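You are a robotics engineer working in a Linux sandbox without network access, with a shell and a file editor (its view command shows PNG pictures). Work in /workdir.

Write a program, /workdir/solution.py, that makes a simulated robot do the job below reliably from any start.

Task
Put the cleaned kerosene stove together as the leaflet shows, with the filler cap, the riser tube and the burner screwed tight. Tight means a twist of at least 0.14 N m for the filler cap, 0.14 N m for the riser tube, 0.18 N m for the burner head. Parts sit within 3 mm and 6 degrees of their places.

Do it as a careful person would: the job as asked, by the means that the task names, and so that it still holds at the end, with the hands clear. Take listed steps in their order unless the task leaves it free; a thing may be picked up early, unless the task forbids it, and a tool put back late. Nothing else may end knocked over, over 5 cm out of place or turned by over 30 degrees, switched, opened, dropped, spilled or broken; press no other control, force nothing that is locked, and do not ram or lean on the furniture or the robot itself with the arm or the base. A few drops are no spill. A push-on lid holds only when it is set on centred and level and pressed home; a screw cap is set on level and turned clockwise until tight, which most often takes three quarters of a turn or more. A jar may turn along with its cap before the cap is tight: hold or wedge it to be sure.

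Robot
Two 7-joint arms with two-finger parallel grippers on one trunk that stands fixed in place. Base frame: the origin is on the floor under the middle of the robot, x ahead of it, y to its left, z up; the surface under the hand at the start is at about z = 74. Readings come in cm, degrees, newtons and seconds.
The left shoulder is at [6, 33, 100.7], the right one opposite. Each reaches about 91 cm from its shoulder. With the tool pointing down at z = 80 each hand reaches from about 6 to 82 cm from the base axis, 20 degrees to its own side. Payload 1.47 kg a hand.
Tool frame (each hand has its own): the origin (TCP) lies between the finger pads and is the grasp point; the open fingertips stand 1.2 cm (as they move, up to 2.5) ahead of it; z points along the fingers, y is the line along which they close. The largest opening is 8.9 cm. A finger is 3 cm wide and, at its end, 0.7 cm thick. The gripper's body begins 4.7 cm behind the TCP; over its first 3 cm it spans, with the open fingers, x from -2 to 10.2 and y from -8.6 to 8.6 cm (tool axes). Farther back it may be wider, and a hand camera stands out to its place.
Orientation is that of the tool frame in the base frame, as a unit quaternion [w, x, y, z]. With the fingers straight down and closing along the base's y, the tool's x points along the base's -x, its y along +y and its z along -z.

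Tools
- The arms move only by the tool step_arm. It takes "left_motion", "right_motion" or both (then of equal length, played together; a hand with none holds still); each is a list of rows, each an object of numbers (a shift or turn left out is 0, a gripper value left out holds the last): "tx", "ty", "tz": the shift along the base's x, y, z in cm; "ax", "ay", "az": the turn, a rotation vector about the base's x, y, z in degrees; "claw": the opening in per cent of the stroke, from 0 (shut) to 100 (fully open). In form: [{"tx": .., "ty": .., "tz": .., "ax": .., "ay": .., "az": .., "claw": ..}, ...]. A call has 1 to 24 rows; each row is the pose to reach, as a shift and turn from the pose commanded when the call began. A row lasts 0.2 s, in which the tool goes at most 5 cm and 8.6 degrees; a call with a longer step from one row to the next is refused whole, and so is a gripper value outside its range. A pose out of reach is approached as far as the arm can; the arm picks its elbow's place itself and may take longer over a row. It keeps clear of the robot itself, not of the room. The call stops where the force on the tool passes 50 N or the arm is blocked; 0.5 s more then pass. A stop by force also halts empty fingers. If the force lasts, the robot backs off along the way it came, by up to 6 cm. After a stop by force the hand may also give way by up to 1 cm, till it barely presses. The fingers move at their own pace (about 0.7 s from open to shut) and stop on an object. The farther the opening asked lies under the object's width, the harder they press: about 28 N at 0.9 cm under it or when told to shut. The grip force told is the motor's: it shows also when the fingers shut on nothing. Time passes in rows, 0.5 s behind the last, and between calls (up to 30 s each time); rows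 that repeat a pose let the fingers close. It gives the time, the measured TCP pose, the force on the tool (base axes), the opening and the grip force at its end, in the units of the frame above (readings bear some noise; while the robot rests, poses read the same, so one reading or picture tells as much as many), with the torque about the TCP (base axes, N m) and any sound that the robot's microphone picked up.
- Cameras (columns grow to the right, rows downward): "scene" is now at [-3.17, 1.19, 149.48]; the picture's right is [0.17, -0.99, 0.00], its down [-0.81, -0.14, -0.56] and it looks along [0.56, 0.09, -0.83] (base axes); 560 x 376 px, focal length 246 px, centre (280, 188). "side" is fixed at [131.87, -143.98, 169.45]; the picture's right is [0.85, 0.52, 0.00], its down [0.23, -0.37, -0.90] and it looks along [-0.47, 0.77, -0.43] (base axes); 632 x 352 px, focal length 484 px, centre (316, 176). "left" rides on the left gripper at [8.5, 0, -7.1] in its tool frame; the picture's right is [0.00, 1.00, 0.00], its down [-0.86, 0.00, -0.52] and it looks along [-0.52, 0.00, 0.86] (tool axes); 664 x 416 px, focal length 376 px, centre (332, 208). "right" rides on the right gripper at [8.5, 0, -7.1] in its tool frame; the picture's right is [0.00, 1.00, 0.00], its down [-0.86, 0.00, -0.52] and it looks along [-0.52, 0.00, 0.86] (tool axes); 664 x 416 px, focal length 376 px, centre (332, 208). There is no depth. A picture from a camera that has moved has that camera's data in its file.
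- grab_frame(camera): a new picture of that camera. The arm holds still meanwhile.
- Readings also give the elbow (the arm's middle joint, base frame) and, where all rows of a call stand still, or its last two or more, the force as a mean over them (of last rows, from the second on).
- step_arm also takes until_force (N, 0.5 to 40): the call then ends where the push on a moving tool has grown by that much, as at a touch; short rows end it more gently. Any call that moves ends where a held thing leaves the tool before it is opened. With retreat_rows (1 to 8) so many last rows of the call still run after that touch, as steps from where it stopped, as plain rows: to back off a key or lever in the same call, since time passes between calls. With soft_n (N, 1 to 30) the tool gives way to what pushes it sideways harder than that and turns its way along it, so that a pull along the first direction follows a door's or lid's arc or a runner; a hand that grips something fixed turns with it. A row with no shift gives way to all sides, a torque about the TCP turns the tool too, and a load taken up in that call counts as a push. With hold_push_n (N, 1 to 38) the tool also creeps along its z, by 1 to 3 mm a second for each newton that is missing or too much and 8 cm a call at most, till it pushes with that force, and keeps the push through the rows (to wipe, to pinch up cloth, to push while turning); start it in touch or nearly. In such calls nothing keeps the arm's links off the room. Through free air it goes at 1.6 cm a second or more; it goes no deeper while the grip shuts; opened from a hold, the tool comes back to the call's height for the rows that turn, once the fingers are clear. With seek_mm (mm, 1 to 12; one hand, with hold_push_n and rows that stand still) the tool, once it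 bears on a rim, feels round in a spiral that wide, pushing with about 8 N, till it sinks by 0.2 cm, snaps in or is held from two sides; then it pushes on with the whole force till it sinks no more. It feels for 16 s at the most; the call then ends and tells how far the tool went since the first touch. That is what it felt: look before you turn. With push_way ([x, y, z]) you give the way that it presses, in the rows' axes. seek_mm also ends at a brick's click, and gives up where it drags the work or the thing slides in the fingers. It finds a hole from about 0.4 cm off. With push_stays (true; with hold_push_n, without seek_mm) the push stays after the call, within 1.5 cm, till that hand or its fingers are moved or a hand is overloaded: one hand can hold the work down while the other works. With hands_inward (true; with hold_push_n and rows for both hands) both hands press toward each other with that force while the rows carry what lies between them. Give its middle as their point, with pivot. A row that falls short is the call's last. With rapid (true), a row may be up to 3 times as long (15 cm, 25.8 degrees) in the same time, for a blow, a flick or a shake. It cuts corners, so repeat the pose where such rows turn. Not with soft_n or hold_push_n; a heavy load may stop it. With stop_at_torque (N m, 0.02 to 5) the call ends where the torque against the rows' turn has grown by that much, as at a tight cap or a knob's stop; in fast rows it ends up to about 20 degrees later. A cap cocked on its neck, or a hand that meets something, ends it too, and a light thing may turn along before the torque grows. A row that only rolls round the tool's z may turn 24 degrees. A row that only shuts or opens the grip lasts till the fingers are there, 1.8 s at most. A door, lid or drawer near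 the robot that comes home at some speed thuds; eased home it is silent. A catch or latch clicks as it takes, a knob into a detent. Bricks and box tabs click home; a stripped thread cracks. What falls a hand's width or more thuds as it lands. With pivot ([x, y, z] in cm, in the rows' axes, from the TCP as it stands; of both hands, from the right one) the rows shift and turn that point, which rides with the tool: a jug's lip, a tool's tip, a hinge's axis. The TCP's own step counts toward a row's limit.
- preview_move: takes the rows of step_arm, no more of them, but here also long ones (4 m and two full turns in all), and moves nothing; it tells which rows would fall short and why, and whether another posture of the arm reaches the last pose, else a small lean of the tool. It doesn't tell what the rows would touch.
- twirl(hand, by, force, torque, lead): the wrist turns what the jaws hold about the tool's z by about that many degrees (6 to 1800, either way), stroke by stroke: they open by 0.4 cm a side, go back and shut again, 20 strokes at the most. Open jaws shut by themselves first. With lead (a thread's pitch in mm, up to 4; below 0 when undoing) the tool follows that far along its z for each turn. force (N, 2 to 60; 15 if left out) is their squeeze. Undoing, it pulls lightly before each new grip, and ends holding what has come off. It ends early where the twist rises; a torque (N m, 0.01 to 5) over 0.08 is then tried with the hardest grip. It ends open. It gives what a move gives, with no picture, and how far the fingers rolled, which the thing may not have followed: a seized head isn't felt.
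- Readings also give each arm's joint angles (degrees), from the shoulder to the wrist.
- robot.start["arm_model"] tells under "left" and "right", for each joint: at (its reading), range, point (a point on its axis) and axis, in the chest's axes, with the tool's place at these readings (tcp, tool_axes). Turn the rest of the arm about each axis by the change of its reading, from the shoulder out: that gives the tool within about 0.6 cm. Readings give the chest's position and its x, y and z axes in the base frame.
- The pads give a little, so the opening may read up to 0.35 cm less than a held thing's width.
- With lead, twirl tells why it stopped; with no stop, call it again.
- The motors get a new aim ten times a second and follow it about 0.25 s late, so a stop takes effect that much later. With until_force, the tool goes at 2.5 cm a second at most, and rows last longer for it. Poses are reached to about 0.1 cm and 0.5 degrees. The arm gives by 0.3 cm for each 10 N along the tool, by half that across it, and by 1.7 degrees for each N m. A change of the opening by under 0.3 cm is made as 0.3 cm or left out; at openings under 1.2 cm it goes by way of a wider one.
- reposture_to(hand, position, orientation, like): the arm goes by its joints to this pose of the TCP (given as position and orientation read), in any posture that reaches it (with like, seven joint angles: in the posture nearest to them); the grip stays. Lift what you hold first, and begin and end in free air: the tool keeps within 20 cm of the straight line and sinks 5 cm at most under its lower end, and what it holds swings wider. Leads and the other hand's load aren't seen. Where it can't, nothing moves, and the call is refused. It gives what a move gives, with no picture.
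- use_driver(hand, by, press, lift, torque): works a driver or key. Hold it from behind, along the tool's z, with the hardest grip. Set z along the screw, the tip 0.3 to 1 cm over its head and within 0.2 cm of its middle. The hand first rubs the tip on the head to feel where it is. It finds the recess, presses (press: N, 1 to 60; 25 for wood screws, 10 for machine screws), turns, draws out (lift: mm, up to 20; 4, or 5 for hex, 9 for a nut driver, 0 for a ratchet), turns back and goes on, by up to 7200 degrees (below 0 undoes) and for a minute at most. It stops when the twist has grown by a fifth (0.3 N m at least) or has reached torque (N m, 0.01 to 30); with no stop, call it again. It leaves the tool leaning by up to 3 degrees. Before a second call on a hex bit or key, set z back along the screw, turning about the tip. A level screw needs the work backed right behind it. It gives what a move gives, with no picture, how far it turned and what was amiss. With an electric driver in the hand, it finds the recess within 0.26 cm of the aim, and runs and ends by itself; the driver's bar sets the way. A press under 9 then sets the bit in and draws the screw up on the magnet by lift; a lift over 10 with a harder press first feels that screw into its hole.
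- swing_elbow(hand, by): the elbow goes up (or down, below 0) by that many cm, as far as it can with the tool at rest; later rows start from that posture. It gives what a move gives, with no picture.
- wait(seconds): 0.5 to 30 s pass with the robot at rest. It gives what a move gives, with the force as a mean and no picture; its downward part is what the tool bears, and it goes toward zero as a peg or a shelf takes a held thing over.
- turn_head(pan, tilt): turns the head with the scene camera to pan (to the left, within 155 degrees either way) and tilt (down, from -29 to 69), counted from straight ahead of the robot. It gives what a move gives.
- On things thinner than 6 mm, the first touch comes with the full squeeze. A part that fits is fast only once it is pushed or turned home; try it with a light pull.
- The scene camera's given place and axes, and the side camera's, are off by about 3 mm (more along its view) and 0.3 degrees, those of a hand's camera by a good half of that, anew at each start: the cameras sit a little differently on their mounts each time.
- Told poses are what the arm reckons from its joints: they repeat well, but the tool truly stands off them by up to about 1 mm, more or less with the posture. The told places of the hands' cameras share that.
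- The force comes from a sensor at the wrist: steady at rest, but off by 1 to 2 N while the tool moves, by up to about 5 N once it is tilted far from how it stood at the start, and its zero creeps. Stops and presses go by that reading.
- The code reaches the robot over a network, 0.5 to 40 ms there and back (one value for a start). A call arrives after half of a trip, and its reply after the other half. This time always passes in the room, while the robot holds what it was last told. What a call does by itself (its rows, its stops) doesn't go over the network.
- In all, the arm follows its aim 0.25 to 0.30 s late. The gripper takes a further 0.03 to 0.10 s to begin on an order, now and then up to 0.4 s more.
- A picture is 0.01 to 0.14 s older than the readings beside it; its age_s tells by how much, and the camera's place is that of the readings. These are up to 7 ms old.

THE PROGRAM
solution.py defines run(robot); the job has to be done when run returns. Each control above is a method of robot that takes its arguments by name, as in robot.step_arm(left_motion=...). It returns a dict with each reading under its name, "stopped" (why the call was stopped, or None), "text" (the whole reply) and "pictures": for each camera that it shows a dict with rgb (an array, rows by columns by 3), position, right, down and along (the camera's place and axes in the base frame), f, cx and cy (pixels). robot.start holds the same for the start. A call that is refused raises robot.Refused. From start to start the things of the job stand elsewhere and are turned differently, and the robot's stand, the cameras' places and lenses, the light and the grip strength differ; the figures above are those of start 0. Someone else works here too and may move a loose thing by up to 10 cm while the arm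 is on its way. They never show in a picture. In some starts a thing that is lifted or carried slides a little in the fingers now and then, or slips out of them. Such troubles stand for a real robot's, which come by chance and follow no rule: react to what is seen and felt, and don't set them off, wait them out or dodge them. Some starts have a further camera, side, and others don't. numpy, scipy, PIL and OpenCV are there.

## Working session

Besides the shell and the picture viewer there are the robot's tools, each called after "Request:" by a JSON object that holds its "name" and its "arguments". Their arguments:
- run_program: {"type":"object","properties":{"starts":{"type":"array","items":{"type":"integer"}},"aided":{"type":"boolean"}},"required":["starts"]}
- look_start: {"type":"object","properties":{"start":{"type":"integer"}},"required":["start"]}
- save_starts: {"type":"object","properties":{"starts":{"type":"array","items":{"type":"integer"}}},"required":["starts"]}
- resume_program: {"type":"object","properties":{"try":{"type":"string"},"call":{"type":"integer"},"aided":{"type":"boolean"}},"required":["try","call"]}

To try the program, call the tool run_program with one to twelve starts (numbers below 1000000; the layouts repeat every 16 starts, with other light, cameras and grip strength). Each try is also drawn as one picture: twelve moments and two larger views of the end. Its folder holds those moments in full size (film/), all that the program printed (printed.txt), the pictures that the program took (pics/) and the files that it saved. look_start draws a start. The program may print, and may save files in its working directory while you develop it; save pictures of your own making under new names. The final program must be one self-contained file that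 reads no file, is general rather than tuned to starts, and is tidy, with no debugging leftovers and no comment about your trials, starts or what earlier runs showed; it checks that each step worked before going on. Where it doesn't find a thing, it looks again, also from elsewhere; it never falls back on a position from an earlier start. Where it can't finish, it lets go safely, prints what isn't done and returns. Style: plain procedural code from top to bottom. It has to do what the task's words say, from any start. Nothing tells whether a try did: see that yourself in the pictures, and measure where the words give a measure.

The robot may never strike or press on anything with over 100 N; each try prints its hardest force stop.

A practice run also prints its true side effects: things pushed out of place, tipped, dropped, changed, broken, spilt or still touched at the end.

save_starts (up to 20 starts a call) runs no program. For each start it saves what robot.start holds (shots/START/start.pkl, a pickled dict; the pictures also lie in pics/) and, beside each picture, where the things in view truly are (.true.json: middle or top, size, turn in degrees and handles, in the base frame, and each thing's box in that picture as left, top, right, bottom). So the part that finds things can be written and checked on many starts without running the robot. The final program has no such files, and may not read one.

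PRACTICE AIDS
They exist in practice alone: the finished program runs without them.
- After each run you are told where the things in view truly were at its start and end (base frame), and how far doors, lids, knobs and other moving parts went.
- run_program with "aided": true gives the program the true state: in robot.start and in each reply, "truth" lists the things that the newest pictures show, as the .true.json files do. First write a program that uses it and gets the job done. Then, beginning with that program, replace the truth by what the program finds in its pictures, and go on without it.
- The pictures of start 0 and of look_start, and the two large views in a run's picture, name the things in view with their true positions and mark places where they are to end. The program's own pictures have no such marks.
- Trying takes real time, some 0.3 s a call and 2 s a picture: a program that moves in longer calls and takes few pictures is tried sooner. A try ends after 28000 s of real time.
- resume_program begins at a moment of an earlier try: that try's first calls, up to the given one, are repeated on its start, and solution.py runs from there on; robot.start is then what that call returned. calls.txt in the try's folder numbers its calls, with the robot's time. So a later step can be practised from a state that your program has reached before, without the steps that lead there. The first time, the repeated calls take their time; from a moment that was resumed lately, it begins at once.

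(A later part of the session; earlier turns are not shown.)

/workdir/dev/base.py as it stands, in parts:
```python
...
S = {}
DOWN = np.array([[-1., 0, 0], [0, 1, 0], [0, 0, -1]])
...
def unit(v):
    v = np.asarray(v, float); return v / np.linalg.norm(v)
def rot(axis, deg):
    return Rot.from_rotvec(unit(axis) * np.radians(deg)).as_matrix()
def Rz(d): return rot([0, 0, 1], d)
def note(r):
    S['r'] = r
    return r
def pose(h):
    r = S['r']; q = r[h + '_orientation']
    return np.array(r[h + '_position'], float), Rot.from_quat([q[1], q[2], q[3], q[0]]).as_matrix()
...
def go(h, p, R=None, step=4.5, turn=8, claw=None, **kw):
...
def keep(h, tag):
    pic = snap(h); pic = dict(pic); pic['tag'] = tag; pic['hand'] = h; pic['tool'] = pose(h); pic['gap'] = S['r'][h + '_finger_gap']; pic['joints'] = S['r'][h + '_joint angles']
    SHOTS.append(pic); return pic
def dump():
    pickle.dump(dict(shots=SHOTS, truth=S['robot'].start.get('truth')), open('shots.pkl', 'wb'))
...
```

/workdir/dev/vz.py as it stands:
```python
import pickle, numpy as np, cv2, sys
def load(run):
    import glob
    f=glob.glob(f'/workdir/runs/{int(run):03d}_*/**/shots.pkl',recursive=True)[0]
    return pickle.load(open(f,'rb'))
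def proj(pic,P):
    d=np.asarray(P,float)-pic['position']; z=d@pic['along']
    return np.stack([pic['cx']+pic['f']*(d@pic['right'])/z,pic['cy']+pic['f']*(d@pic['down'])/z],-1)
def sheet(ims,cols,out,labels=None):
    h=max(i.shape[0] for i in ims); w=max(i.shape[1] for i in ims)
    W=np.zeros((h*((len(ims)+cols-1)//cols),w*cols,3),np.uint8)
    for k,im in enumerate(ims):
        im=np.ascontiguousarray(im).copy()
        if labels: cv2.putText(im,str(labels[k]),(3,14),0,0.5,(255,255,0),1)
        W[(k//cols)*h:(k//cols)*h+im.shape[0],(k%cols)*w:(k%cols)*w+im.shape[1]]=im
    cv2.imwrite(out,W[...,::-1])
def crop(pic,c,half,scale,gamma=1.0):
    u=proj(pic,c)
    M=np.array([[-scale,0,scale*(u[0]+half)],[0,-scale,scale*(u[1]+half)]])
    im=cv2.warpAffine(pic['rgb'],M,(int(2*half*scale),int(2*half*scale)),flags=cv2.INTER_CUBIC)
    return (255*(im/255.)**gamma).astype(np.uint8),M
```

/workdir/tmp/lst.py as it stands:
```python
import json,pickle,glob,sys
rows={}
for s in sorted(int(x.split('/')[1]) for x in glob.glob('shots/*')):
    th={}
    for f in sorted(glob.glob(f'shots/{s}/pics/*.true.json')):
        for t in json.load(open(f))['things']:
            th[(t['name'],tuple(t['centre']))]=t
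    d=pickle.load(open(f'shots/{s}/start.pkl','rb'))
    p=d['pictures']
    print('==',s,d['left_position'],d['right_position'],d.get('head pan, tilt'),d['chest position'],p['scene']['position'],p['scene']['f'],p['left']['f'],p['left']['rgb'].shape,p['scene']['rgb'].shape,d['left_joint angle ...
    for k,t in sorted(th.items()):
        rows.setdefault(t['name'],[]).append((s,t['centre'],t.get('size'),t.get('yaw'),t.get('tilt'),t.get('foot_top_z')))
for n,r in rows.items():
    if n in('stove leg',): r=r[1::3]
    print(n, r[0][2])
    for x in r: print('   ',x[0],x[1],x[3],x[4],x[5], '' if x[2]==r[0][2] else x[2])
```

```bash
cd /workdir; python3 - <<'E'
import pickle,numpy as np,json,glob,cv2
from scipy.spatial.transform import Rotation as Rot
np.set_printoptions(precision=2,suppress=True,linewidth=160)
CAM_R = np.array([[0, 1, 0], [-0.8563, 0, -0.5165], [-0.5165, 0, 0.8563]]).T
def edge(v):
    v=v.astype(float); g=np.abs(np.diff(v)); k=g.argmax(); s=slice(max(k-2,0),k+3); return (g[s]*(np.arange(len(g))[s]+.5)).sum()/g[s].sum()
for s in list(range(16))+[16,17,27]:
    d=pickle.load(open(f'shots/{s}/start.pkl','rb'))
    out=[]
    for h in('left','right'):
        p=d['pictures'][h]; m=d['arm_model'][h]
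        R=np.array(m['tool_axes']).T; t=np.array(d[h+'_position'])
        C=np.array([p['right'],p['down'],p['along']]).T
        g=p['rgb'].astype(float).mean(2)
        out.append((R.T@(p['position']-t),np.degrees(Rot.from_matrix(R.T@C@CAM_R.T).as_rotvec()),np.array([260+edge(g[260:282,166:172].mean(1)),260+edge(g[260:282,492:498].mean(1)),178+edge(g[298:302,178:205].mean(0)),460+edge(g[298:302,460:488].mean(0))])))
    print(s,*out[0],'|',*out[1])
E
python3 tmp/lst.py | grep -A26 -E "^(riser|stove tank|pump)" | grep -E "^[a-z]|^    (0|16|1|17|11|27|1011|3|13|29|50013|14|30|10|42) "
```

```text
0 [ 8.46  0.08 -7.11] [-0.03 -0.    0.04] [275.56 275.46 180.56 481.57] | [ 8.52  0.02 -6.98] [-0.05 -0.01  0.05] [267.91 268.8  199.23 474.62]
1 [ 8.55  0.07 -7.14] [0.02 0.03 0.05] [270.07 269.22 181.38 478.22] | [ 8.54  0.01 -6.98] [0.01 0.01 0.05] [277.47 279.46 183.91 486.1 ]
2 [ 8.43  0.04 -7.11] [ 0.04 -0.03  0.02] [278.43 278.75 181.31 484.55] | [ 8.49  0.05 -6.95] [ 0.03 -0.03  0.02] [268.52 268.11 182.79 477.68]
3 [ 8.48  0.08 -7.14] [ 0.01  0.   -0.05] [263.72 263.59 184.43 476.31] | [ 8.55 -0.   -6.92] [ 0.01  0.02 -0.05] [274.22 274.8  183.15 478.77]
4 [ 8.58  0.01 -7.1 ] [-0.08 -0.12  0.06] [261.82 276.48 191.08 483.53] | [ 8.57 -0.03 -6.97] [-0.08 -0.14  0.08] [260.96 267.73 190.52 476.9 ]
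5 [ 8.54  0.07 -7.11] [-0.03 -0.02  0.  ] [272.73 260.64 180.36 477.33] | [ 8.52  0.   -6.96] [-0.06 -0.02 -0.01] [270.72 270.52 186.16 471.4 ]
6 [ 8.62  0.03 -7.09] [ 0.04 -0.09  0.01] [274.46 271.78 202.62 460.89] | [ 8.56 -0.02 -6.94] [ 0.05 -0.08  0.02] [267.58 280.18 193.57 485.81]
7 [ 8.44 -0.06 -7.12] [ 0.03 -0.08  0.03] [275.96 279.91 184.01 485.45] | [ 8.45  0.03 -6.96] [ 0.03 -0.07  0.03] [279.28 271.14 197.58 482.33]
8 [ 8.6  -0.03 -7.13] [-0.04 -0.01  0.03] [272.78 272.42 186.61 477.61] | [ 8.56 -0.06 -6.96] [-0.03 -0.03  0.02] [269.33 273.63 192.81 486.15]
9 [ 8.45  0.04 -7.11] [-0.01 -0.07 -0.04] [280.11 275.92 179.03 480.14] | [ 8.5   0.05 -6.96] [-0.   -0.06 -0.05] [264.62 268.87 180.85 472.72]
10 [ 8.59 -0.02 -7.16] [ 0.06  0.   -0.04] [273.27 277.54 183.36 483.91] | [ 8.52 -0.06 -6.94] [ 0.06  0.   -0.03] [273.56 273.72 179.34 481.99]
11 [ 8.56 -0.08 -7.12] [-0.08 -0.05 -0.03] [279.66 279.4  189.88 483.08] | [ 8.5  -0.04 -6.96] [-0.08 -0.06 -0.01] [265.46 270.76 186.51 474.53]
12 [ 8.54 -0.11 -7.12] [ 0.04 -0.06 -0.04] [268.55 279.69 178.69 484.89] | [ 8.49 -0.05 -6.95] [ 0.01 -0.06 -0.04] [274.45 278.39 180.77 486.34]
13 [ 8.4   0.05 -7.09] [ 0.05 -0.04 -0.08] [266.82 267.91 184.27 480.47] | [ 8.5   0.04 -6.95] [ 0.06 -0.05 -0.07] [262.56 271.04 189.3  481.33]
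14 [ 8.55  0.06 -7.12] [-0.08 -0.01  0.03] [270.29 264.64 179.34 476.53] | [ 8.54  0.02 -6.96] [-0.08 -0.04  0.03] [266.66 271.59 189.26 476.79]
15 [ 8.55  0.1  -7.12] [-0.01 -0.   -0.03] [279.26 263.7  178.86 485.42] | [ 8.55  0.01 -6.94] [-0.01 -0.02 -0.05] [269.69 269.62 185.59 475.76]
16 [ 8.49 -0.09 -7.17] [ 0.01 -0.05  0.04] [272.85 277.84 185.01 484.91] | [ 8.46 -0.02 -6.91] [ 0.02 -0.05  0.01] [266.9  266.08 202.85 478.07]
17 [ 8.6   0.08 -7.13] [ 0.03 -0.07  0.06] [278.14 267.4  179.24 480.43] | [ 8.59  0.02 -6.9 ] [ 0.02 -0.07  0.08] [278.57 273.39 179.17 479.86]
27 [ 8.59  0.07 -7.14] [ 0.04  0.01 -0.  ] [267.71 268.98 178.72 477.54] | [ 8.59  0.02 -6.96] [ 0.04  0.01 -0.  ] [269.63 269.59 183.62 479.66]
pump plunger [2.4, 2.4, 7.3]
    0 [60.0, 46.7, 77.6] -107.0 0 [74.0, 81.3] 
    1 [32.7, 32.9, 77.6] -111.0 0 [74.0, 81.3] 
    3 [40.8, 36.2, 78.4] 58.0 0 [74.8, 82.1] 
    10 [61.7, 45.0, 77.6] -49.0 0 [74.0, 81.3] 
    11 [57.6, 41.0, 75.1] -80.0 89 [73.7, 76.6] 
    13 [36.9, 33.5, 78.4] 85.0 0 [74.8, 82.1] 
    14 [40.0, 39.1, 78.4] -175.0 0 [74.8, 82.1] 
    16 [60.0, 46.7, 77.6] -107.0 0 [74.0, 81.3] 
    17 [32.7, 32.9, 77.6] -111.0 0 [74.0, 81.3] 
    27 [57.6, 41.0, 75.1] -80.0 89 [73.7, 76.6] 
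    29 [36.9, 33.5, 78.4] 85.0 0 [74.8, 82.1] 
    30 [40.0, 39.1, 78.4] -175.0 0 [74.8, 82.1] 
    42 [61.7, 45.0, 77.6] -49.0 0 [74.0, 81.3] 
    1011 [40.8, 36.2, 78.4] 58.0 0 [74.8, 82.1] 
    50013 [36.9, 33.5, 78.4] 85.0 0 [74.8, 82.1] 
riser tube [2.8, 2.8, 4.7]
    0 [32.1, -26.6, 76.1] 3.0 90 [74.7, 77.6] 
    1 [34.2, -42.7, 75.2] 67.0 97 [73.0, 77.5] 
    3 [39.1, -37.0, 75.4] 95.0 90 [73.5, 77.2] 
    10 [39.2, -26.1, 76.1] 32.0 93 [74.2, 77.9] 
    11 [29.3, -29.2, 76.1] 29.0 90 [74.2, 78.1] 
    13 [27.2, -32.6, 77.1] -91.0 0 [74.8, 79.5] 
    14 [30.4, -28.4, 75.6] -50.0 126 [73.1, 78.1] 
    16 [32.1, -26.6, 76.1] 3.0 90 [74.7, 77.6] 
    17 [34.2, -42.7, 75.2] 67.0 97 [73.0, 77.5] 
    27 [29.3, -29.2, 76.1] 29.0 90 [74.2, 78.1] 
    29 [27.2, -32.6, 77.1] -91.0 0 [74.8, 79.5] 
    30 [30.4, -28.4, 75.6] -50.0 126 [73.1, 78.1] 
    42 [39.2, -26.1, 76.1] 32.0 93 [74.2, 77.9] 
    1011 [39.1, -37.0, 75.4] 95.0 90 [73.5, 77.2] 
    50013 [27.2, -32.6, 77.1] -91.0 0 [74.8, 79.5] 
spirit cup [5.4, 5.4, 1.2]
    0 [32.8, -14.8, 75.4] -91.0 0 [74.8, 76.0] 
stove tank [18.2, 20.2, 10.8]
    0 [49.3, 11.9, 79.4] 89.0 0 [74.0, 84.8] 
    1 [43.2, 1.7, 79.4] 2.0 0 [74.0, 84.8] 
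    3 [51.4, 10.1, 79.4] -176.0 0 [74.0, 84.8] 
    10 [53.4, 9.7, 79.4] 0.0 0 [74.0, 84.8] 
    11 [34.9, 11.3, 79.4] -89.0 0 [74.0, 84.8] 
    13 [45.1, 1.4, 79.4] -90.0 0 [74.0, 84.8] 
    14 [35.6, 13.9, 79.4] 3.0 0 [74.0, 84.8] 
    16 [49.3, 11.9, 79.4] 89.0 0 [74.0, 84.8] 
    17 [43.2, 1.7, 79.4] 2.0 0 [74.0, 84.8] 
    27 [34.9, 11.3, 79.4] -89.0 0 [74.0, 84.8] 
    29 [45.1, 1.4, 79.4] -90.0 0 [74.0, 84.8] 
    30 [35.6, 13.9, 79.4] 3.0 0 [74.0, 84.8] 
    42 [53.4, 9.7, 79.4] 0.0 0 [74.0, 84.8] 
    1011 [51.4, 10.1, 79.4] -176.0 0 [74.0, 84.8] 
    50013 [45.1, 1.4, 79.4] -90.0 0 [74.0, 84.8] 
yellow school t-shirt None
    0 [77.9, 27.0, 77.5] None None None 
```

```bash
cd /workdir; cat > dev/kin.py <<'E'
def fk(hand, q):
    """Tool position, tool axes, Jacobian and joint points for joint angles q (degrees)."""
    m = S['model'][hand]
    R, t = np.eye(3), S['chest'].copy()
    axes, points = [], []
    for a, p, dq in zip(m['axis'], m['point'], np.asarray(q) - m['at']):
        a, p = unit(a), np.array(p)
        axes.append(R @ a); points.append(R @ p + t)
        step = rot(a, dq)
        t, R = t + R @ (p - step @ p), R @ step
    tcp = R @ m['tcp'] + t
    axes, points = np.array(axes), np.array(points)
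    return tcp, R @ np.array(m['tool_axes']).T, np.r_[np.cross(axes, tcp - points).T, axes.T], points
def ik(hand, p, R, q, rest=None, n=60):
    lo, hi = np.array(S['model'][hand]['range']).T
    q = np.array(q, float)
    for i in range(n):
        p1, R1, J, _ = fk(hand, q)
        e = np.r_[(p - p1) / 30, Rot.from_matrix(R @ R1.T).as_rotvec()]
        J[:3] /= 30
        Ji = J.T @ np.linalg.inv(J @ J.T + 1e-3 * np.eye(6))
        d = Ji @ e
        if i < n - 8:
            pull = -np.radians(q) * [0, 0, 0.2, 0, 0.05, 0, 0] + np.radians(np.maximum(lo + 30 - q, 0) - np.maximum(q - hi + 30, 0))
            d += (np.eye(7) - Ji @ J) @ pull
        q = np.clip(q + np.degrees(d * min(1, 0.4 / (np.abs(d).max() + 1e-9))), lo + 2, hi - 2)
    return q, np.linalg.norm(e)
def seed(hand, p, R):
    s = 1 if hand == 'right' else -1
    a = np.degrees(np.arctan2(p[1] + 33 * s, p[0] - 6))
    c = np.degrees(np.arctan2(R[1, 0], R[0, 0]))
    return np.array([s * a, -10, 0, 120, 0, 70, (s * (a - c) + 180) % 360 - 180])
def jump(h, p, R):
    q, e = ik(h, np.array(p, float), R, seed(h, p, R))
    x, y, z, w = Rot.from_matrix(R).as_quat()
    r = note(S['robot'].reposture_to(hand=h, position=list(map(float, p)), orientation=[w, x, y, z], like=list(map(float, q))))
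    print('jump', q.round(), round(e, 3), r[h + '_joint angles'], pose(h)[0] - p, r['time_s'], r['stopped'])
def init(robot):
    S['robot'] = robot; note(robot.start); S['model'] = robot.start['arm_model']; S['chest'] = np.array(robot.start['chest position'])
def hold(h, claw=None, n=2):
    row = {} if claw is None else {'claw': claw}
    return note(S['robot'].step_arm(**{h + '_motion': [row] * n}))
E
cat > dev/e3.py <<'E'
def run(robot):
    init(robot)
    for h, y in (('right', -42), ('left', 55)):
        jump(h, [42, y, 100], Rz(-90 if h == 'right' else 90) @ DOWN)
        jump(h, [42, y, 100], Rz(180) @ DOWN)
        go(h, [50, y, 84]); hold(h)
        for c in (100, 80, 60, 40, 20, 0):
            hold(h, c); pic = keep(h, 'finger')
            go(h, [50, y, 78]); r = go(h, [50, y, 74], step=0.2, until_force=3)
            r2 = hold(h)
            print(h, c, r[h + '_finger_gap'], r[h + '_position'], r[h + '_force'], r2[h + '_position'], r2[h + '_force'], r['time_s'])
            go(h, [50, y, 84]); hold(h)
        print(r['text'].split('\n')[0:2], r['stopped'])
        hold(h, 100)
        go(h, [42, y, 105])
    h = 'right'
    for az in range(-20, 200, 30):
        jump(h, [46, -12, 104], Rz(180 + az) @ DOWN) if az == -20 else go(h, [46, -12, 104], Rz(180 + az) @ DOWN)
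        hold(h); keep(h, 'spin')
    dump()
E
cat dev/base.py dev/kin.py dev/e3.py > solution.py
```

```text
(no output)
```

Request:
{"name": "run_program", "arguments": {"starts": [2]}}

```text
start 2: the program ran to its end; ended at 134 s after 120 calls; force stops 0; side effects: none; picture: runs/007_start2/film.png
truly, at the start (base frame, cm): stove tank middle [47.4, 9.6, 79.4], turned -101.0 degrees; spirit cup middle [33.5, -20.0, 75.4], turned -90.0 degrees; flame ring middle [46.3, -6.6, 75.5], turned -74.0 degrees; flame cap middle [40.3, -22.9, 75.9], turned 136.0 degrees; pump plunger middle [42.2, 36.2, 78.4], turned 59.0 degrees; stove leg middle [37.5, 29.7, 84.3], turned -84.0 degrees; stove leg middle [43.0, 30.3, 84.3], turned -84.0 degrees; stove leg middle [48.4, 30.8, 84.3], turned -84.0 degrees; pan ring middle [54.0, -20.0, 76.1], turned -90.0 degrees; filler cap middle [41.0, -29.0, 75.6], turned -90.0 degrees; riser tube middle [33.5, -28.5, 77.1], turned -90.0 degrees; burner head middle [37.7, -11.4, 77.2], turned 28.0 degrees; burner parts board middle [46.5, -20.0, 74.8], turned -90.0 degrees; leg rack middle [45.7, 32.6, 75.9], turned -84.0 degrees
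truly, at the end (base frame, cm): stove tank middle [47.4, 9.6, 79.4], turned -101.0 degrees; spirit cup middle [33.5, -20.0, 75.4], turned -90.0 degrees; flame ring middle [46.3, -6.6, 75.5], turned -74.0 degrees; flame cap middle [40.3, -22.9, 75.9], turned 136.0 degrees; pump plunger middle [42.2, 36.2, 78.4], turned 59.0 degrees; stove leg middle [37.5, 29.7, 84.3], turned -84.0 degrees; stove leg middle [43.0, 30.3, 84.3], turned -84.0 degrees; stove leg middle [48.4, 30.8, 84.3], turned -84.0 degrees; pan ring middle [54.0, -20.0, 76.1], turned -90.0 degrees; filler cap middle [41.0, -29.0, 75.6], turned -90.0 degrees; riser tube middle [33.5, -28.5, 77.1], turned -90.0 degrees; burner head middle [37.7, -11.4, 77.2], turned 28.0 degrees; burner parts board middle [46.5, -20.0, 74.8], turned -90.0 degrees; leg rack middle [45.7, 32.6, 75.9], turned -84.0 degrees; stove leaflet middle [78.0, -24.0, 87.3], turned -102.0 degrees
 got
right 0 0.0 [50.02, -41.99, 76.39] [-0.1, 0.1, 0.4] [50.02, -41.99, 76.39] [-0.1, 0.1, 0.2] 51.2
['time_s: 51.2', 'left_position: [36.82, 13.33, 111.21]'] stopped in row 10 (right hand): the force on the tool changed by as much as was asked; the commanded pose now lies on the row's line, as far along as the tool got
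jump [ -31.  -10.    0.  122.   -0.   68. -121.] 0.0 [-29.7, -10.2, -1.7, 122.5, -0.2, 67.7, -121.2] [ 0.01  0.02 -0.01] 60.0 None
jump [-31. -10.   0. 122.  -0.  68. -31.] 0.0 [-35.0, -10.3, 3.2, 122.6, 0.8, 67.7, -32.0] [-0.01  0.04 -0.04] 62.5 None
stopped stopped in row 16 (left hand): the force on the tool changed by as much as was asked; the commanded pose now lies on the row's line, as far along as the tool got
left 100 8.89 [50.02, 55.04, 75.23] [0.3, -0.1, 0.5] [50.02, 55.05, 75.24] [0.2, -0.1, 0.5] 70.4
stopped stopped in row 13 (left hand): the force on the tool changed by as much as was asked; the commanded pose now lies on the row's line, as far along as the tool got
left 80 7.1 [50.01, 54.96, 75.86] [0.3, 0.0, 0.4] [50.0, 54.96, 75.87] [0.4, 0.1, 0.3] 78.6
stopped stopped in row 11 (left hand): the force on the tool changed by as much as was asked; the commanded pose now lies on the row's line, as far along as the tool got
left 60 5.26 [50.0, 54.97, 76.28] [0.2, -0.1, 0.6] [50.0, 54.97, 76.28] [0.2, 0.0, 0.5] 86.6
stopped stopped in row 10 (left hand): the force on the tool changed by as much as was asked; the commanded pose now lies on the row's line, as far along as the tool got
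left 40 3.59 [50.0, 54.99, 76.49] [0.3, -0.3, 0.5] [50.0, 55.0, 76.49] [0.1, -0.2, 0.5] 94.0
stopped stopped in row 9 (left hand): the force on the tool changed by as much as was asked; the commanded pose now lies on the row's line, as far along as the tool got
left 20 1.79 [50.01, 55.03, 76.56] [0.1, -0.3, 0.4] [50.01, 55.03, 76.56] [0.0, -0.3, 0.2] 101.4
stopped stopped in row 10 (left hand): the force on the tool changed by as much as was asked; the commanded pose now lies on the row's line, as far along as the tool got
left 0 0.0 [50.02, 55.01, 76.46] [0.1, -0.1, 0.5] [50.02, 55.01, 76.46] [0.0, -0.3, 0.3] 109.0
['time_s: 109.0', 'left_position: [50.02, 55.01, 76.46]'] stopped in row 10 (left hand): the force on the tool changed by as much as was asked; the commanded pose now lies on the row's line, as far along as the tool got
jump [ 28.  -5.  -0. 111.   0.  75.  48.] 0.0 [25.3, -5.3, 2.4, 110.9, 0.3, 74.5, 47.5] [-0.07  0.06 -0.01] 117.2 None
```

```bash
cd /workdir; grep -E "^(right|jump)" runs/007_start2/printed.txt | head -8; python3 - <<'E'
import sys; sys.path.insert(0,'dev')
from vz import *
D=load(7)
ims=[(255*(D['shots'][i]['rgb'][200:,60:604]/255.)**0.5).astype(np.uint8) for i in (0,2,4,5)]
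ims=[cv2.resize(i,None,fx=1.8,fy=1.8,interpolation=cv2.INTER_CUBIC) for i in ims]
sheet(ims,2,'tmp/a.png')
from scipy.spatial.transform import Rotation as Rot
np.set_printoptions(precision=3,suppress=True,linewidth=160)
CAM_R = np.array([[0, 1, 0], [-0.8563, 0, -0.5165], [-0.5165, 0, 0.8563]]).T
for p in D['shots'][::2]:
    t,R=p['tool']; C=np.array([p['right'],p['down'],p['along']]).T
    print(p['hand'],R.T@(p['position']-t),np.degrees(Rot.from_matrix(R.T@C@CAM_R.T).as_rotvec()))
E
```

```text
jump [ -14.  -20.   -0.  132.    0.   69. -104.] 0.0 [-13.5, -20.2, -0.4, 131.7, -0.3, 68.6, -103.5] [ 0.01  0.01 -0.02] 2.3 None
jump [-14. -20.  -0. 132.   0.  69. -14.] 0.0 [-16.0, -20.3, 1.8, 131.8, 0.5, 68.5, -14.4] [ 0.    0.04 -0.05] 4.8 None
right 100 8.89 [49.98, -42.05, 75.16] [0.3, -0.1, 0.6] [49.98, -42.04, 75.16] [0.1, -0.1, 0.5] 12.7
right 80 7.1 [50.01, -42.04, 75.77] [0.1, 0.2, 0.6] [50.0, -42.05, 75.77] [0.1, 0.2, 0.5] 20.8
right 60 5.26 [50.03, -42.01, 76.17] [0.2, 0.1, 0.4] [50.02, -42.01, 76.17] [0.1, 0.1, 0.2] 28.4
right 40 3.59 [50.03, -42.01, 76.38] [0.0, 0.0, 0.3] [50.04, -42.01, 76.39] [-0.1, 0.1, 0.3] 36.0
right 20 1.79 [50.0, -42.03, 76.45] [-0.1, 0.2, 0.6] [50.0, -42.03, 76.45] [0.1, 0.3, 0.4] 43.4
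right 0 0.0 [50.02, -41.99, 76.39] [-0.1, 0.1, 0.4] [50.02, -41.99, 76.39] [-0.1, 0.1, 0.2] 51.2
right [ 8.53  -0.022 -6.92 ] [ 0.032 -0.1   -0.013]
right [ 8.526 -0.062 -6.957] [ 0.01  -0.014  0.   ]
right [ 8.496 -0.072 -6.957] [0.011 0.019 0.01 ]
left [ 8.604 -0.036 -7.123] [-0.006 -0.076  0.003]
left [ 8.604 -0.056 -7.123] [-0.013 -0.094  0.001]
left [ 8.594 -0.046 -7.113] [-0.005 -0.094 -0.024]
right [ 8.528 -0.051 -6.9  ] [-0.028 -0.028  0.022]
right [ 8.559 -0.04  -6.946] [ 0.035 -0.047 -0.038]
right [ 8.546 -0.003 -6.93 ] [ 0.034 -0.098  0.092]
right [ 8.53   0.034 -6.943] [-0.023 -0.076  0.042]
```

View /workdir/tmp/a.png

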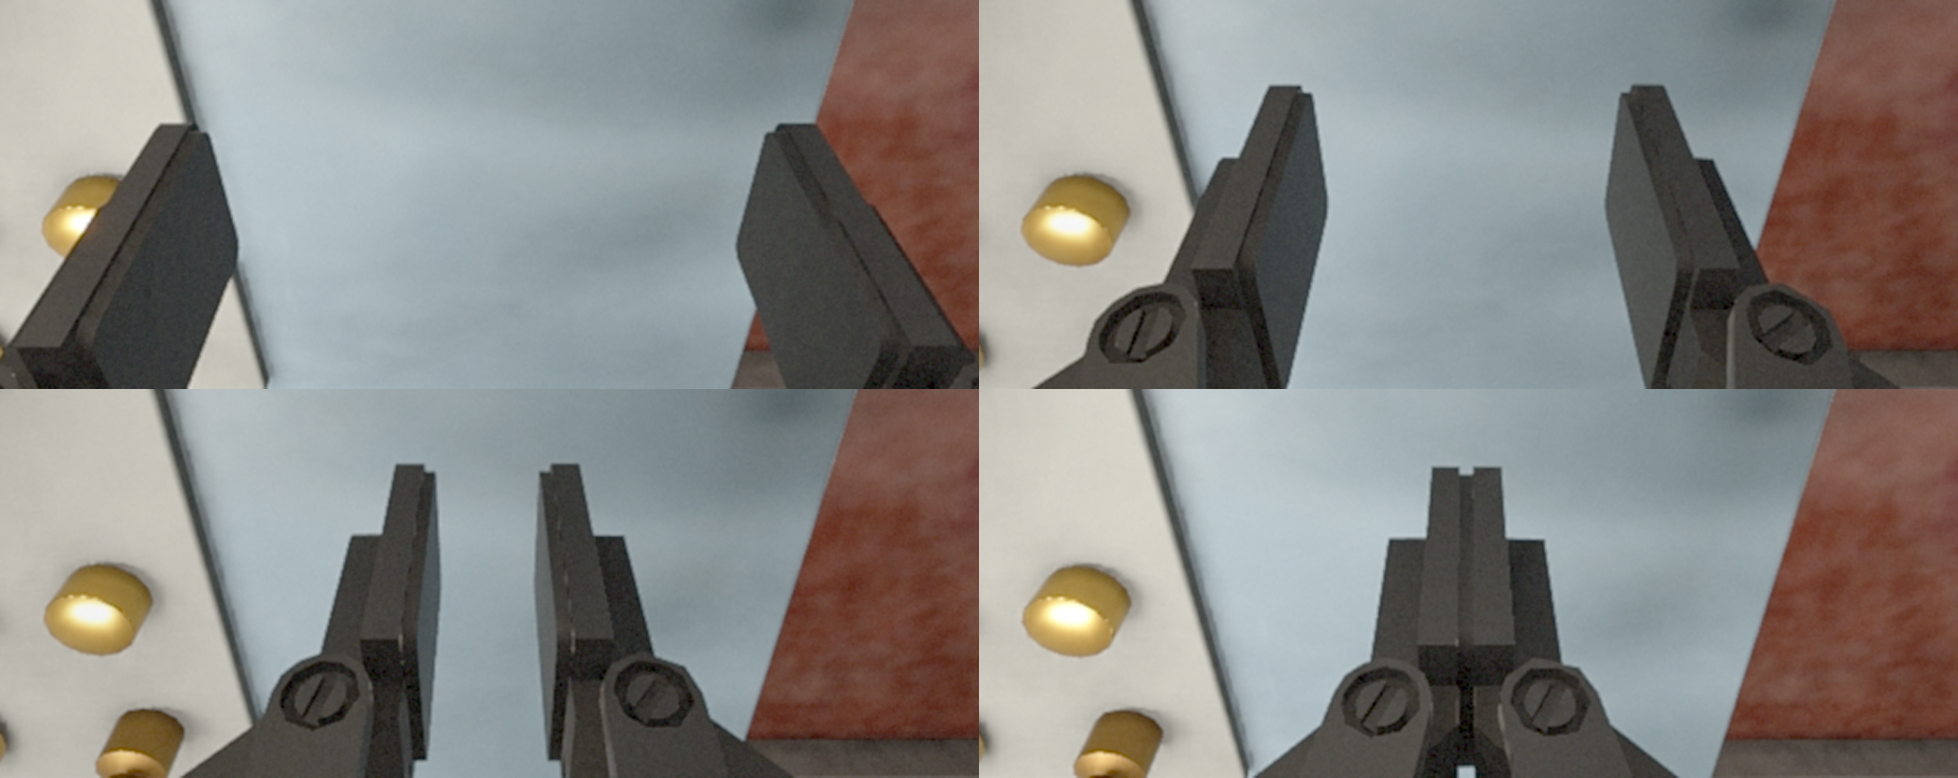

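```bash
cd /workdir; cat > dev/ba.py <<'E'
import sys; sys.path.insert(0,'dev')
from vz import *
from scipy.spatial.transform import Rotation as Rot
from scipy.optimize import least_squares
np.set_printoptions(precision=3,suppress=True,linewidth=160)
CAM_R = np.array([[0, 1, 0], [-0.8563, 0, -0.5165], [-0.5165, 0, 0.8563]]).T
CAM_P=np.array([8.5,0,-7.0])
def cam(p,mode,x):
    if mode=='tool': t,R=p['tool']
    else:
        R=np.array([p['right'],p['down'],p['along']]).T@CAM_R.T; t=p['position']-R@CAM_P
    return t+R@(CAM_P+x[:3]), R@Rot.from_rotvec(np.radians(x[3:6])).as_matrix()@CAM_R
def matches(P):
    sift=cv2.SIFT_create(contrastThreshold=0.01,enable_precise_upscale=True); F=[]
    for p in P:
        m=np.full((416,664),255,np.uint8); m[250:,:220]=0; m[250:,450:]=0
        F.append(sift.detectAndCompute(cv2.cvtColor(p['rgb'],cv2.COLOR_RGB2GRAY),m))
    out=[]
    for i in range(len(P)):
        for j in range(i+1,len(P)):
            mm=[a for a,b in cv2.BFMatcher().knnMatch(F[i][1],F[j][1],k=2) if a.distance<0.6*b.distance]
            if len(mm)>5: out.append((i,j,np.array([F[i][0][a.queryIdx].pt for a in mm]),np.array([F[j][0][a.trainIdx].pt for a in mm])))
    return out
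def res(x,P,M,mode,c0):
    r=[]
    for i,j,a,b in M:
        (t1,R1),(t2,R2)=cam(P[i],mode,x),cam(P[j],mode,x)
        f=P[i]['f']*(1+x[6])
        d1=np.c_[(a-c0)/f,np.ones(len(a))]@R1.T; d2=np.c_[(b-c0)/f,np.ones(len(a))]@R2.T
        d1/=np.linalg.norm(d1,axis=1)[:,None]; d2/=np.linalg.norm(d2,axis=1)[:,None]
        bl=(t2-t1)/np.linalg.norm(t2-t1)
        n1=np.cross(bl,d1); n2=np.cross(bl,d2)
        r.append(f*(n1*d2).sum(1)/np.sqrt((n1**2).sum(1)+(n2**2).sum(1)))
    return np.r_[np.concatenate(r),x[:3]/0.5,x[3:6]/0.5,x[6]/0.01]
if __name__=='__main__':
    P=[p for p in load(7)['shots'] if p['hand']=='right' and p['tag']=='spin']+[p for p in load(5)['shots'] if p['hand']=='right']
    M=matches(P); print(len(M),sum(len(m[2]) for m in M))
    for mode in('tool','cam'):
      for c0 in ([331.5,207.5],):
        s=least_squares(res,np.zeros(7),args=(P,M,mode,np.array(c0)),loss='cauchy',f_scale=0.5)
        print(mode,c0,s.x,np.median(np.abs(s.fun)),s.cost)
E
python3 dev/ba.py
```

```text
179 5509
tool [331.5, 207.5] [-0.107 -0.012  0.006 -0.096  0.263  0.143 -0.002] 0.41893398921453384 1943.3760658336457
cam [331.5, 207.5] [-0.196 -0.029  0.039 -0.144  0.357  0.222 -0.005] 0.33976323395503294 1905.5136255982773
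```

```bash
cd /workdir; mkdir -p src; cat > src/10_geom.py <<'E'
# ------------------------------------------------------------------ geometry
# Lengths are in cm and angles in degrees. A pose is a 4 x 4 matrix.

X, Y, Z = np.eye(3)


def unit(v):
    return np.asarray(v, float) / max(np.linalg.norm(v), 1e-12)


def rot(axis, degrees):
    return cv2.Rodrigues(unit(axis) * np.radians(degrees))[0]


def rotvec(R):
    return np.degrees(Rotation.from_matrix(R).as_rotvec())


def frame(R=np.eye(3), p=(0, 0, 0)):
    T = np.eye(4)
    T[:3, :3], T[:3, 3] = R, p
    return T


def shift(*p):
    return frame(p=np.ravel(p))


def turn(axis, degrees):
    return frame(rot(axis, degrees))


def apply(T, points):
    return np.asarray(points, float) @ T[:3, :3].T + T[:3, 3]


def angle(a, b):
    return np.degrees(np.arccos(np.clip(unit(a) @ unit(b), -1, 1)))


def heading(v):
    return np.degrees(np.arctan2(v[1], v[0]))


def swing(a, b):
    """The shortest rotation that takes direction a to direction b."""
    axis = np.cross(a, b)
    if np.linalg.norm(axis) < 1e-9:
        axis = np.cross(a, [0.6, 0.8, 0.01])
    return rot(axis, angle(a, b))


def lathe(profile, T=np.eye(4), n=36):
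    """A solid of revolution about z from a closed, anticlockwise (r, z) outline."""
    r, z = np.array(profile, float).T
    a = 2 * np.pi * np.arange(n) / n
    V = np.stack([np.outer(r, np.cos(a)), np.outer(r, np.sin(a)), np.outer(z, np.ones(n))], -1)
    F = []
    for i in range(len(r)):
        j = (i + 1) % len(r)
        for k in range(n):
            m = (k + 1) % n
            if r[i] > 0:
                F.append((i * n + k, i * n + m, j * n + m * (r[j] > 0)))
            if r[j] > 0:
                F.append((i * n + k * (r[i] > 0), j * n + m, j * n + k))
    return apply(T, V.reshape(-1, 3)), np.array(F)


def prism(outline, y0, y1, T=np.eye(4)):
    """A convex, anticlockwise (x, z) outline, drawn out from y0 to y1."""
    n = len(outline)
    V = [(x, y, z) for y in sorted((y0, y1)) for x, z in outline]
    F = [f for i in range(1, n - 1) for f in ((0, i, i + 1), (n, n + i + 1, n + i))]
    F += [f for i in range(n) for j in [(i + 1) % n] for f in ((i, n + i, n + j), (i, n + j, j))]
    return apply(T, V), np.array(F)


def box(x0, x1, y0, y1, z0, z1, T=np.eye(4)):
    return prism([(x0, z0), (x1, z0), (x1, z1), (x0, z1)], y0, y1, T)


def mesh(*solids):
    """Joins solids and lists their edges, each with the two faces that meet there."""
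    starts = np.cumsum([0] + [len(v) for v, _ in solids])
    V = np.vstack([v for v, _ in solids])
    F = np.vstack([f + s for (_, f), s in zip(solids, starts)])
    N = np.cross(V[F[:, 1]] - V[F[:, 0]], V[F[:, 2]] - V[F[:, 0]])
    N /= np.linalg.norm(N, axis=1)[:, None] + 1e-12
    owner = {(f[i], f[(i + 1) % 3]): k for k, f in enumerate(F.tolist()) for i in range(3)}
    E = np.array([(i, j, k, owner[j, i]) for (i, j), k in owner.items() if i < j])
    bend = (N[E[:, 2]] * N[E[:, 3]]).sum(1)
    keep = bend < 0.99999
    return {'V': V, 'F': F, 'N': N, 'E': E[keep], 'sharp': bend[keep] < 0.8}

E
cat > src/30_fit.py <<'E'
# ------------------------------------------------------- fitting shapes to edges
# A view is a picture with its camera's pose 'T' and with the shapes that may
# hide something in it, 'hiders', as (mesh, pose) pairs.


def project(view, points):
    """Pixels and depths of points."""
    c = (np.asarray(points, float) - view['T'][:3, 3]) @ view['T'][:3, :3]
    depth = np.maximum(c[..., 2], 0.5)
    return view['f'] * c[..., :2] / depth[..., None] + view['centre'], depth


def rays(view, pixels):
    d = (np.asarray(pixels, float) - view['centre']) / view['f']
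    return np.concatenate([d, np.ones_like(d[..., :1])], -1) @ view['T'][:3, :3].T


def on_level(view, pixels, z):
    """Where the rays through pixels meet the height z."""
    d, eye = rays(view, pixels), view['T'][:3, 3]
    return eye + d * ((z - eye[2]) / np.minimum(d[..., 2:], -1e-3))


def inside(view, pixels, margin=2):
    h, w = view['rgb'].shape[:2]
    return ((pixels >= margin) & (pixels <= np.array([w, h]) - 1 - margin)).all(-1)


def sample(image, pixels):
    u = np.asarray(pixels, np.float32)
    flat = u.reshape(len(u), -1, 2)
    out = cv2.remap(image, flat, None, cv2.INTER_LINEAR, borderMode=cv2.BORDER_REPLICATE)
    return out.reshape(u.shape[:-1] + image.shape[2:])


def facing(view, shape, T):
    eye = apply(np.linalg.inv(T), view['T'][:3, 3])
    return ((eye - shape['V'][shape['F'][:, 0]]) * shape['N']).sum(1) > 0


def covered(view, shapes, pixels, depth):
    """Which of the pixels show one of the shapes nearer than the given depth."""
    hit = np.zeros(len(pixels), bool)
    for shape, T in shapes if len(pixels) else ():
        u, d = project(view, apply(T, shape['V']))
        F = shape['F'][facing(view, shape, T)]
        F = F[(u[F].max(1) > pixels.min(0)).all(1) & (u[F].min(1) < pixels.max(0)).all(1) & (d[F].min(1) > 0.5)]
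        corners = np.dstack([u[F], np.ones(F.shape)])
        solid = np.abs(np.linalg.det(corners)) > 1e-4
        if solid.any():
            inverse = np.linalg.inv(corners[solid]).transpose(2, 1, 0).astype(np.float32)
            weights = np.c_[pixels, np.ones(len(pixels))].astype(np.float32) @ inverse
            i, j = np.nonzero(weights.min(0) > -1e-4)
            nearness = (weights[:, i, j].T / d[F[solid]][j]).sum(1)
            hit[i[nearness * np.broadcast_to(depth, hit.shape)[i] > 1]] = True
    return hit


def outline(view, shape, T, spacing=3.0, creases=True):
    """Points on the shape's visible edges: its own coordinates, pixels, normals, and which lie on a contour."""
    front = facing(view, shape, T)
    E = shape['E']
    contour = front[E[:, 2]] != front[E[:, 3]]
    use = contour | (shape['sharp'] & front[E[:, 2]] & creases)
    E, contour = E[use], contour[use]
    E = np.where(front[E[:, 2:3]], E, E[:, [1, 0, 3, 2]])
    u, _ = project(view, apply(T, shape['V']))
    along = u[E[:, 1]] - u[E[:, 0]]
    length = np.linalg.norm(along, axis=1) + 1e-9
    ends = np.cumsum(length)
    at = np.arange(spacing / 2, ends[-1], max(spacing, ends[-1] / 1500))
    k = np.searchsorted(ends, at)
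    back = ((ends[k] - at) / length[k])[:, None]
    own = shape['V'][E[k, 0]] * back + shape['V'][E[k, 1]] * (1 - back)
    normal = along[k, ::-1] * [-1, 1] / length[k, None]
    pixels, depth = project(view, apply(T, own))
    seen = inside(view, pixels, 3)
    seen[seen] = ~covered(view, [(shape, T)], (pixels + 0.3 * normal * contour[k, None])[seen], depth[seen] - 0.12)
    for side in (-2, 2):
        seen[seen] = ~covered(view, view['hiders'], (pixels + side * normal)[seen], depth[seen])
    return own[seen], pixels[seen], normal[seen], contour[k][seen]


def edge_peaks(view, pixels, normal, reach):
    """Offsets and strengths (0 to 1) of the picture's edges across each point."""
    s = np.arange(-reach - 1, reach + 1.01, 0.5)
    line = pixels[:, None] + normal[:, None] * s[:, None]
    side = normal[:, None, ::-1] * [-1, 1]
    strip = sum(sample(view['rgb'], line + k * side) for k in (-1, 0, 1)) / 3
    step = strip[:, 2:] - strip[:, :-2]
    grey = step.mean(2, keepdims=True)
    slope = np.sqrt(grey[..., 0] ** 2 + ((step - grey) ** 2).sum(2))
    a, b, c = slope[:, :-2], slope[:, 1:-1], slope[:, 2:]
    peak = (b > a) & (b >= c)
    offset = s[2:-2] + np.where(peak, 0.25 * (a - c) / np.minimum(a - 2 * b + c, -1e-6), 0)
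    contrast = (b / (3.0 + 0.05 * strip[:, 2:-2].mean(2))) ** 2
    return offset, peak * contrast / (1 + contrast) * np.sqrt(b / (b.max(1, keepdims=True) + 1e-6))


def fit(shape, T, views, spread, reach=(6, 3, 2), prior=None):
    """Moves the shape onto the edges in the views.

    spread says how far it may be from the prior pose: cm along and degrees about
    that pose's own axes. Returns the pose and the share of its edges that are seen.
    """
    prior = T if prior is None else prior
    stiffness = np.diag(1 / np.r_[spread[:3], np.radians(spread[3:])] ** 2)
    support = 0.0
    for far in reach:
        found = []
        for view in views:
            own, pixels, normal, contour = outline(view, shape, T)
            if len(own):
                found.append((view, own, pixels, normal, np.where(contour, 1, 0.5), *edge_peaks(view, pixels, normal, far)))
        if not found:
            return T, 0.0
        for width in np.geomspace(far * 0.6, max(far * 0.2, 0.6), 6):
            away = np.r_[(T[:3, 3] - prior[:3, 3]) @ prior[:3, :3], np.radians(rotvec(prior[:3, :3].T @ T[:3, :3]))]
            A, b, agree, total = stiffness.copy(), -stiffness @ away, 0.0, 0.0
            for view, own, pixels, normal, weight, offset, strength in found:
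                P = apply(T, own)
                u, depth = project(view, P)
                miss = offset - ((u - pixels) * normal).sum(1)[:, None]
                w = strength * np.exp(-0.5 * (miss / width) ** 2)
                mass = w.sum(1)
                g = np.c_[view['f'] * normal, -((u - view['centre']) * normal).sum(1)] / depth[:, None]
                g = g @ view['T'][:3, :3].T
                J = np.c_[g @ prior[:3, :3], np.cross(P - T[:3, 3], g) @ prior[:3, :3]]
                trust = 0.2 * weight / (mass + 0.25)
                A += J.T @ (J * (trust * mass)[:, None])
                b += J.T @ (trust * (w * miss).sum(1))
                agree, total = agree + weight @ w.max(1), total + weight.sum()
            d = np.linalg.solve(A, b)
            T = frame(cv2.Rodrigues(prior[:3, :3] @ d[3:])[0] @ T[:3, :3], T[:3, 3] + prior[:3, :3] @ d[:3])
            support = agree / max(total, 20)
    return T, support

E
cat > dev/lab.py <<'E'
import sys; sys.path.insert(0,'/workdir/dev')
import numpy as np, cv2, pickle, glob, time
from scipy.spatial.transform import Rotation
from scipy import ndimage
from vz import load, sheet
np.set_printoptions(precision=3,suppress=True,linewidth=170)
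for f in ('10_geom','30_fit'): exec(open(f'/workdir/src/{f}.py').read())
MOUNT0 = frame(np.array([[0, 1, 0], [-0.8563, 0, -0.5165], [-0.5165, 0, 0.8563]]).T, [8.5,0,-7.1])
MOUNT0[:3,:3]=Rotation.from_matrix(MOUNT0[:3,:3]).as_matrix()
def told(p):
    return frame(Rotation.from_matrix(np.array([p['right'],p['down'],p['along']]).T).as_matrix(),p['position'])
def mkview(p,T):
    return dict(rgb=cv2.GaussianBlur(p['rgb'].astype(np.float32),(0,0),0.6),raw=p['rgb'],T=T,f=p['f'],centre=np.array([p['cx']-.5,p['cy']-.5]),hiders=[])
def overlay(view,items,c=None,half=None,scale=3,gamma=0.7,flip=True,spacing=3):
    pts=[outline(view,s,T,spacing) for s,T in items]
    allp=np.vstack([p[1] for p in pts]+[np.zeros((0,2))])
    if len(allp)==0: allp=np.array([[332,208.]])
    if c is None: c=(allp.min(0)+allp.max(0))/2
    if half is None: half=(allp.max(0)-allp.min(0))/2+8
    half=np.ones(2)*half
    if scale>20: scale=scale/(2*half.max())
    s=-1 if flip else 1
    M=np.array([[s*scale,0,scale*(half[0]-s*c[0])],[0,s*scale,scale*(half[1]-s*c[1])]])
    im=cv2.warpAffine(view['raw'],M,(int(2*half[0]*scale),int(2*half[1]*scale)),flags=cv2.INTER_CUBIC)
    im=(255*(im/255.)**gamma).astype(np.uint8)
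    for own,u,n,con in pts:
        for q,cc in zip(u@M[:,:2].T+M[:,2],con):
            cv2.circle(im,(int(q[0]*16),int(q[1]*16)),14,(0,255,0) if cc else (255,0,255),-1,cv2.LINE_AA,4)
    return im
def shapefit(build,x0,sig,reach=(5,3,2,2),verbose=True):
    """build(x) -> list of (view, solids, T); fits all parameters in the dict x0 with prior widths sig"""
    keys=[k for k in x0 if sig.get(k,0)>0]; x=dict(x0); sg=np.array([sig[k] for k in keys])
    def geo(x):
        out=[]; cache={}
        for v,sol,T in build(x):
            if id(sol) not in cache: cache[id(sol)]=(sol,np.vstack([a for a,_ in sol]))
            out.append((v,apply(T,cache[id(sol)][1])))
        return out
    for far in reach:
        B=build(x); D=[]; ms={}
        for v,sol,T in B:
            if id(sol) not in ms: ms[id(sol)]=mesh(*sol)
            m=ms[id(sol)]
            own,u,n,con=outline(v,m,T,2.0)
            if len(own)==0: D.append(None); continue
            a=m['V'][m['E'][:,0]]; b=m['V'][m['E'][:,1]]; d=b-a
            t=np.clip((own@d.T-(a*d).sum(1))/((d*d).sum(1)+1e-12),0,1)
            dist=(own**2).sum(1)[:,None]-2*(own@a.T+t*(own@d.T))+(a*a).sum(1)+2*t*(a*d).sum(1)+t*t*(d*d).sum(1)
            k=dist.argmin(1); tt=t[np.arange(len(k)),k][:,None]
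            D.append((m['E'][k,0],m['E'][k,1],tt,u,n,np.where(con,1,.5),*edge_peaks(v,u,n,far)))
        def pred(x):
            return np.concatenate([((project(v,V[d[0]]*(1-d[2])+V[d[1]]*d[2])[0]-d[3])*d[4]).sum(1) for (v,V),d in zip(geo(x),D) if d is not None])
        p0=pred(x); J=np.array([(pred({**x,k:x[k]+1e-3})-p0)/1e-3 for k in keys]).T
        wt,off,st=[np.concatenate([d[i] for d in D if d is not None]) for i in (5,6,7)]
        dx=np.zeros(len(keys)); away=np.array([x[k]-x0[k] for k in keys])
        for width in np.geomspace(far*.6,max(far*.2,.6),10):
            miss=off-(p0+J@dx)[:,None]; w=st*np.exp(-.5*(miss/width)**2); mass=w.sum(1); tr=0.3*wt/(mass+.25)
            A=J.T@(J*(tr*mass)[:,None])+np.diag(1/sg**2)
            dx+=np.linalg.solve(A,J.T@(tr*(w*miss).sum(1))-(away+dx)/sg**2)
        for k,d in zip(keys,dx): x[k]+=d
    sd=np.sqrt(np.diag(np.linalg.inv(A)))
    if verbose: print('support %.3f'%(wt@w.max(1)/wt.sum()),' '.join(f'{k}={x[k]:.3f}'+('?' if s>0.04 else '') for k,s in zip(keys,sd) if not k.startswith('_')))
    return x
def pose6(x,n): return frame(cv2.Rodrigues(np.radians([x[n+k] for k in('a','b','c')]))[0],[x[n+k] for k in 'xyz'])
def add6(x,sig,n,v=(0,)*6,s=(.2,.2,.2,.2,.2,.2)):
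    for k,a,b in zip('xyzabc',v,s): x[n+k]=float(a); sig[n+k]=b
def tip(g): return -3.0+np.sqrt(5.5**2-((g-1.9)/2)**2)
E
cat > dev/m_fing.py <<'E'
from lab import *
D=load(7); P=[p for p in D['shots'] if p['tag']=='finger']
def fing(x,g):
    t=tip(g)+x['dz']; out=[]
    for s in(-1,1):
        def oc(w,z1,c,z0): return [(-w,z0),(w,z0),(w,z1-c),(w-c,z1),(c-w,z1),(-w,z1-c)]
        y=g/2+x['dy']
        out.append(prism(oc(x['pw'],t-x['pt'],x['pc'],t-x['pl']),s*y,s*(y+x['py'])))
        out.append(prism(oc(x['w'],t,x['c'],t-x['l']),s*(y+x['py']+.001),s*(y+x['y'])))
        out.append(box(-x['bw'],x['bw'],s*(y+x['y']+.001),s*(y+x['by']),t-x['l'],t-x['bt']))
    return out
x=dict(dz=0,dy=0,pw=1.47,pt=.1,pc=.2,pl=3.8,py=.15,w=1.6,c=.2,l=3.8,y=.7,bw=1.0,by=1.2,bt=1.3)
sig={k:.2 for k in x}; sig['dz']=0; sig['dy']=.05
for h in('left','right'): add6(x,sig,h)
x['rightz']=.14; x['rightx']=-.1
V=[mkview(p,MOUNT0) for p in P]
def build(x): return [({**v,'T':shift(8.5,0,-7.1)@pose6(x,p['hand'])@frame(MOUNT0[:3,:3])},fing(x,p['gap']),np.eye(4)) for v,p in zip(V,P)]
x=shapefit(build,x,sig,(10,6,4,3,2,2))
B=build(x)
sheet([overlay(B[i][0],[(mesh(*B[i][1]),np.eye(4))],c=(c,320),half=(110,95),scale=3,gamma=.5,flip=False) for i,c in((0,140),(2,230),(4,332),(5,332),(6,520),(9,400))],3,'/workdir/tmp/a.png')
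E
cd dev; time python3 m_fing.py
```

```text
support 0.425 dy=0.019 pw=1.675 pt=0.003 pc=0.583 pl=3.704 py=-0.009 w=1.663 c=0.471 l=4.042 y=0.570 bw=0.587 by=1.372 bt=1.022 leftx=-0.051 lefty=-0.005 leftz=0.275 lefta=0.132 leftb=0.057? leftc=0.125? rightx=-0.209 righty=0.032 rightz=0.039 righta=-0.045 rightb=0.089? rightc=0.012?
real	0m1.344s
user	0m2.057s
sys	0m0.107s
```

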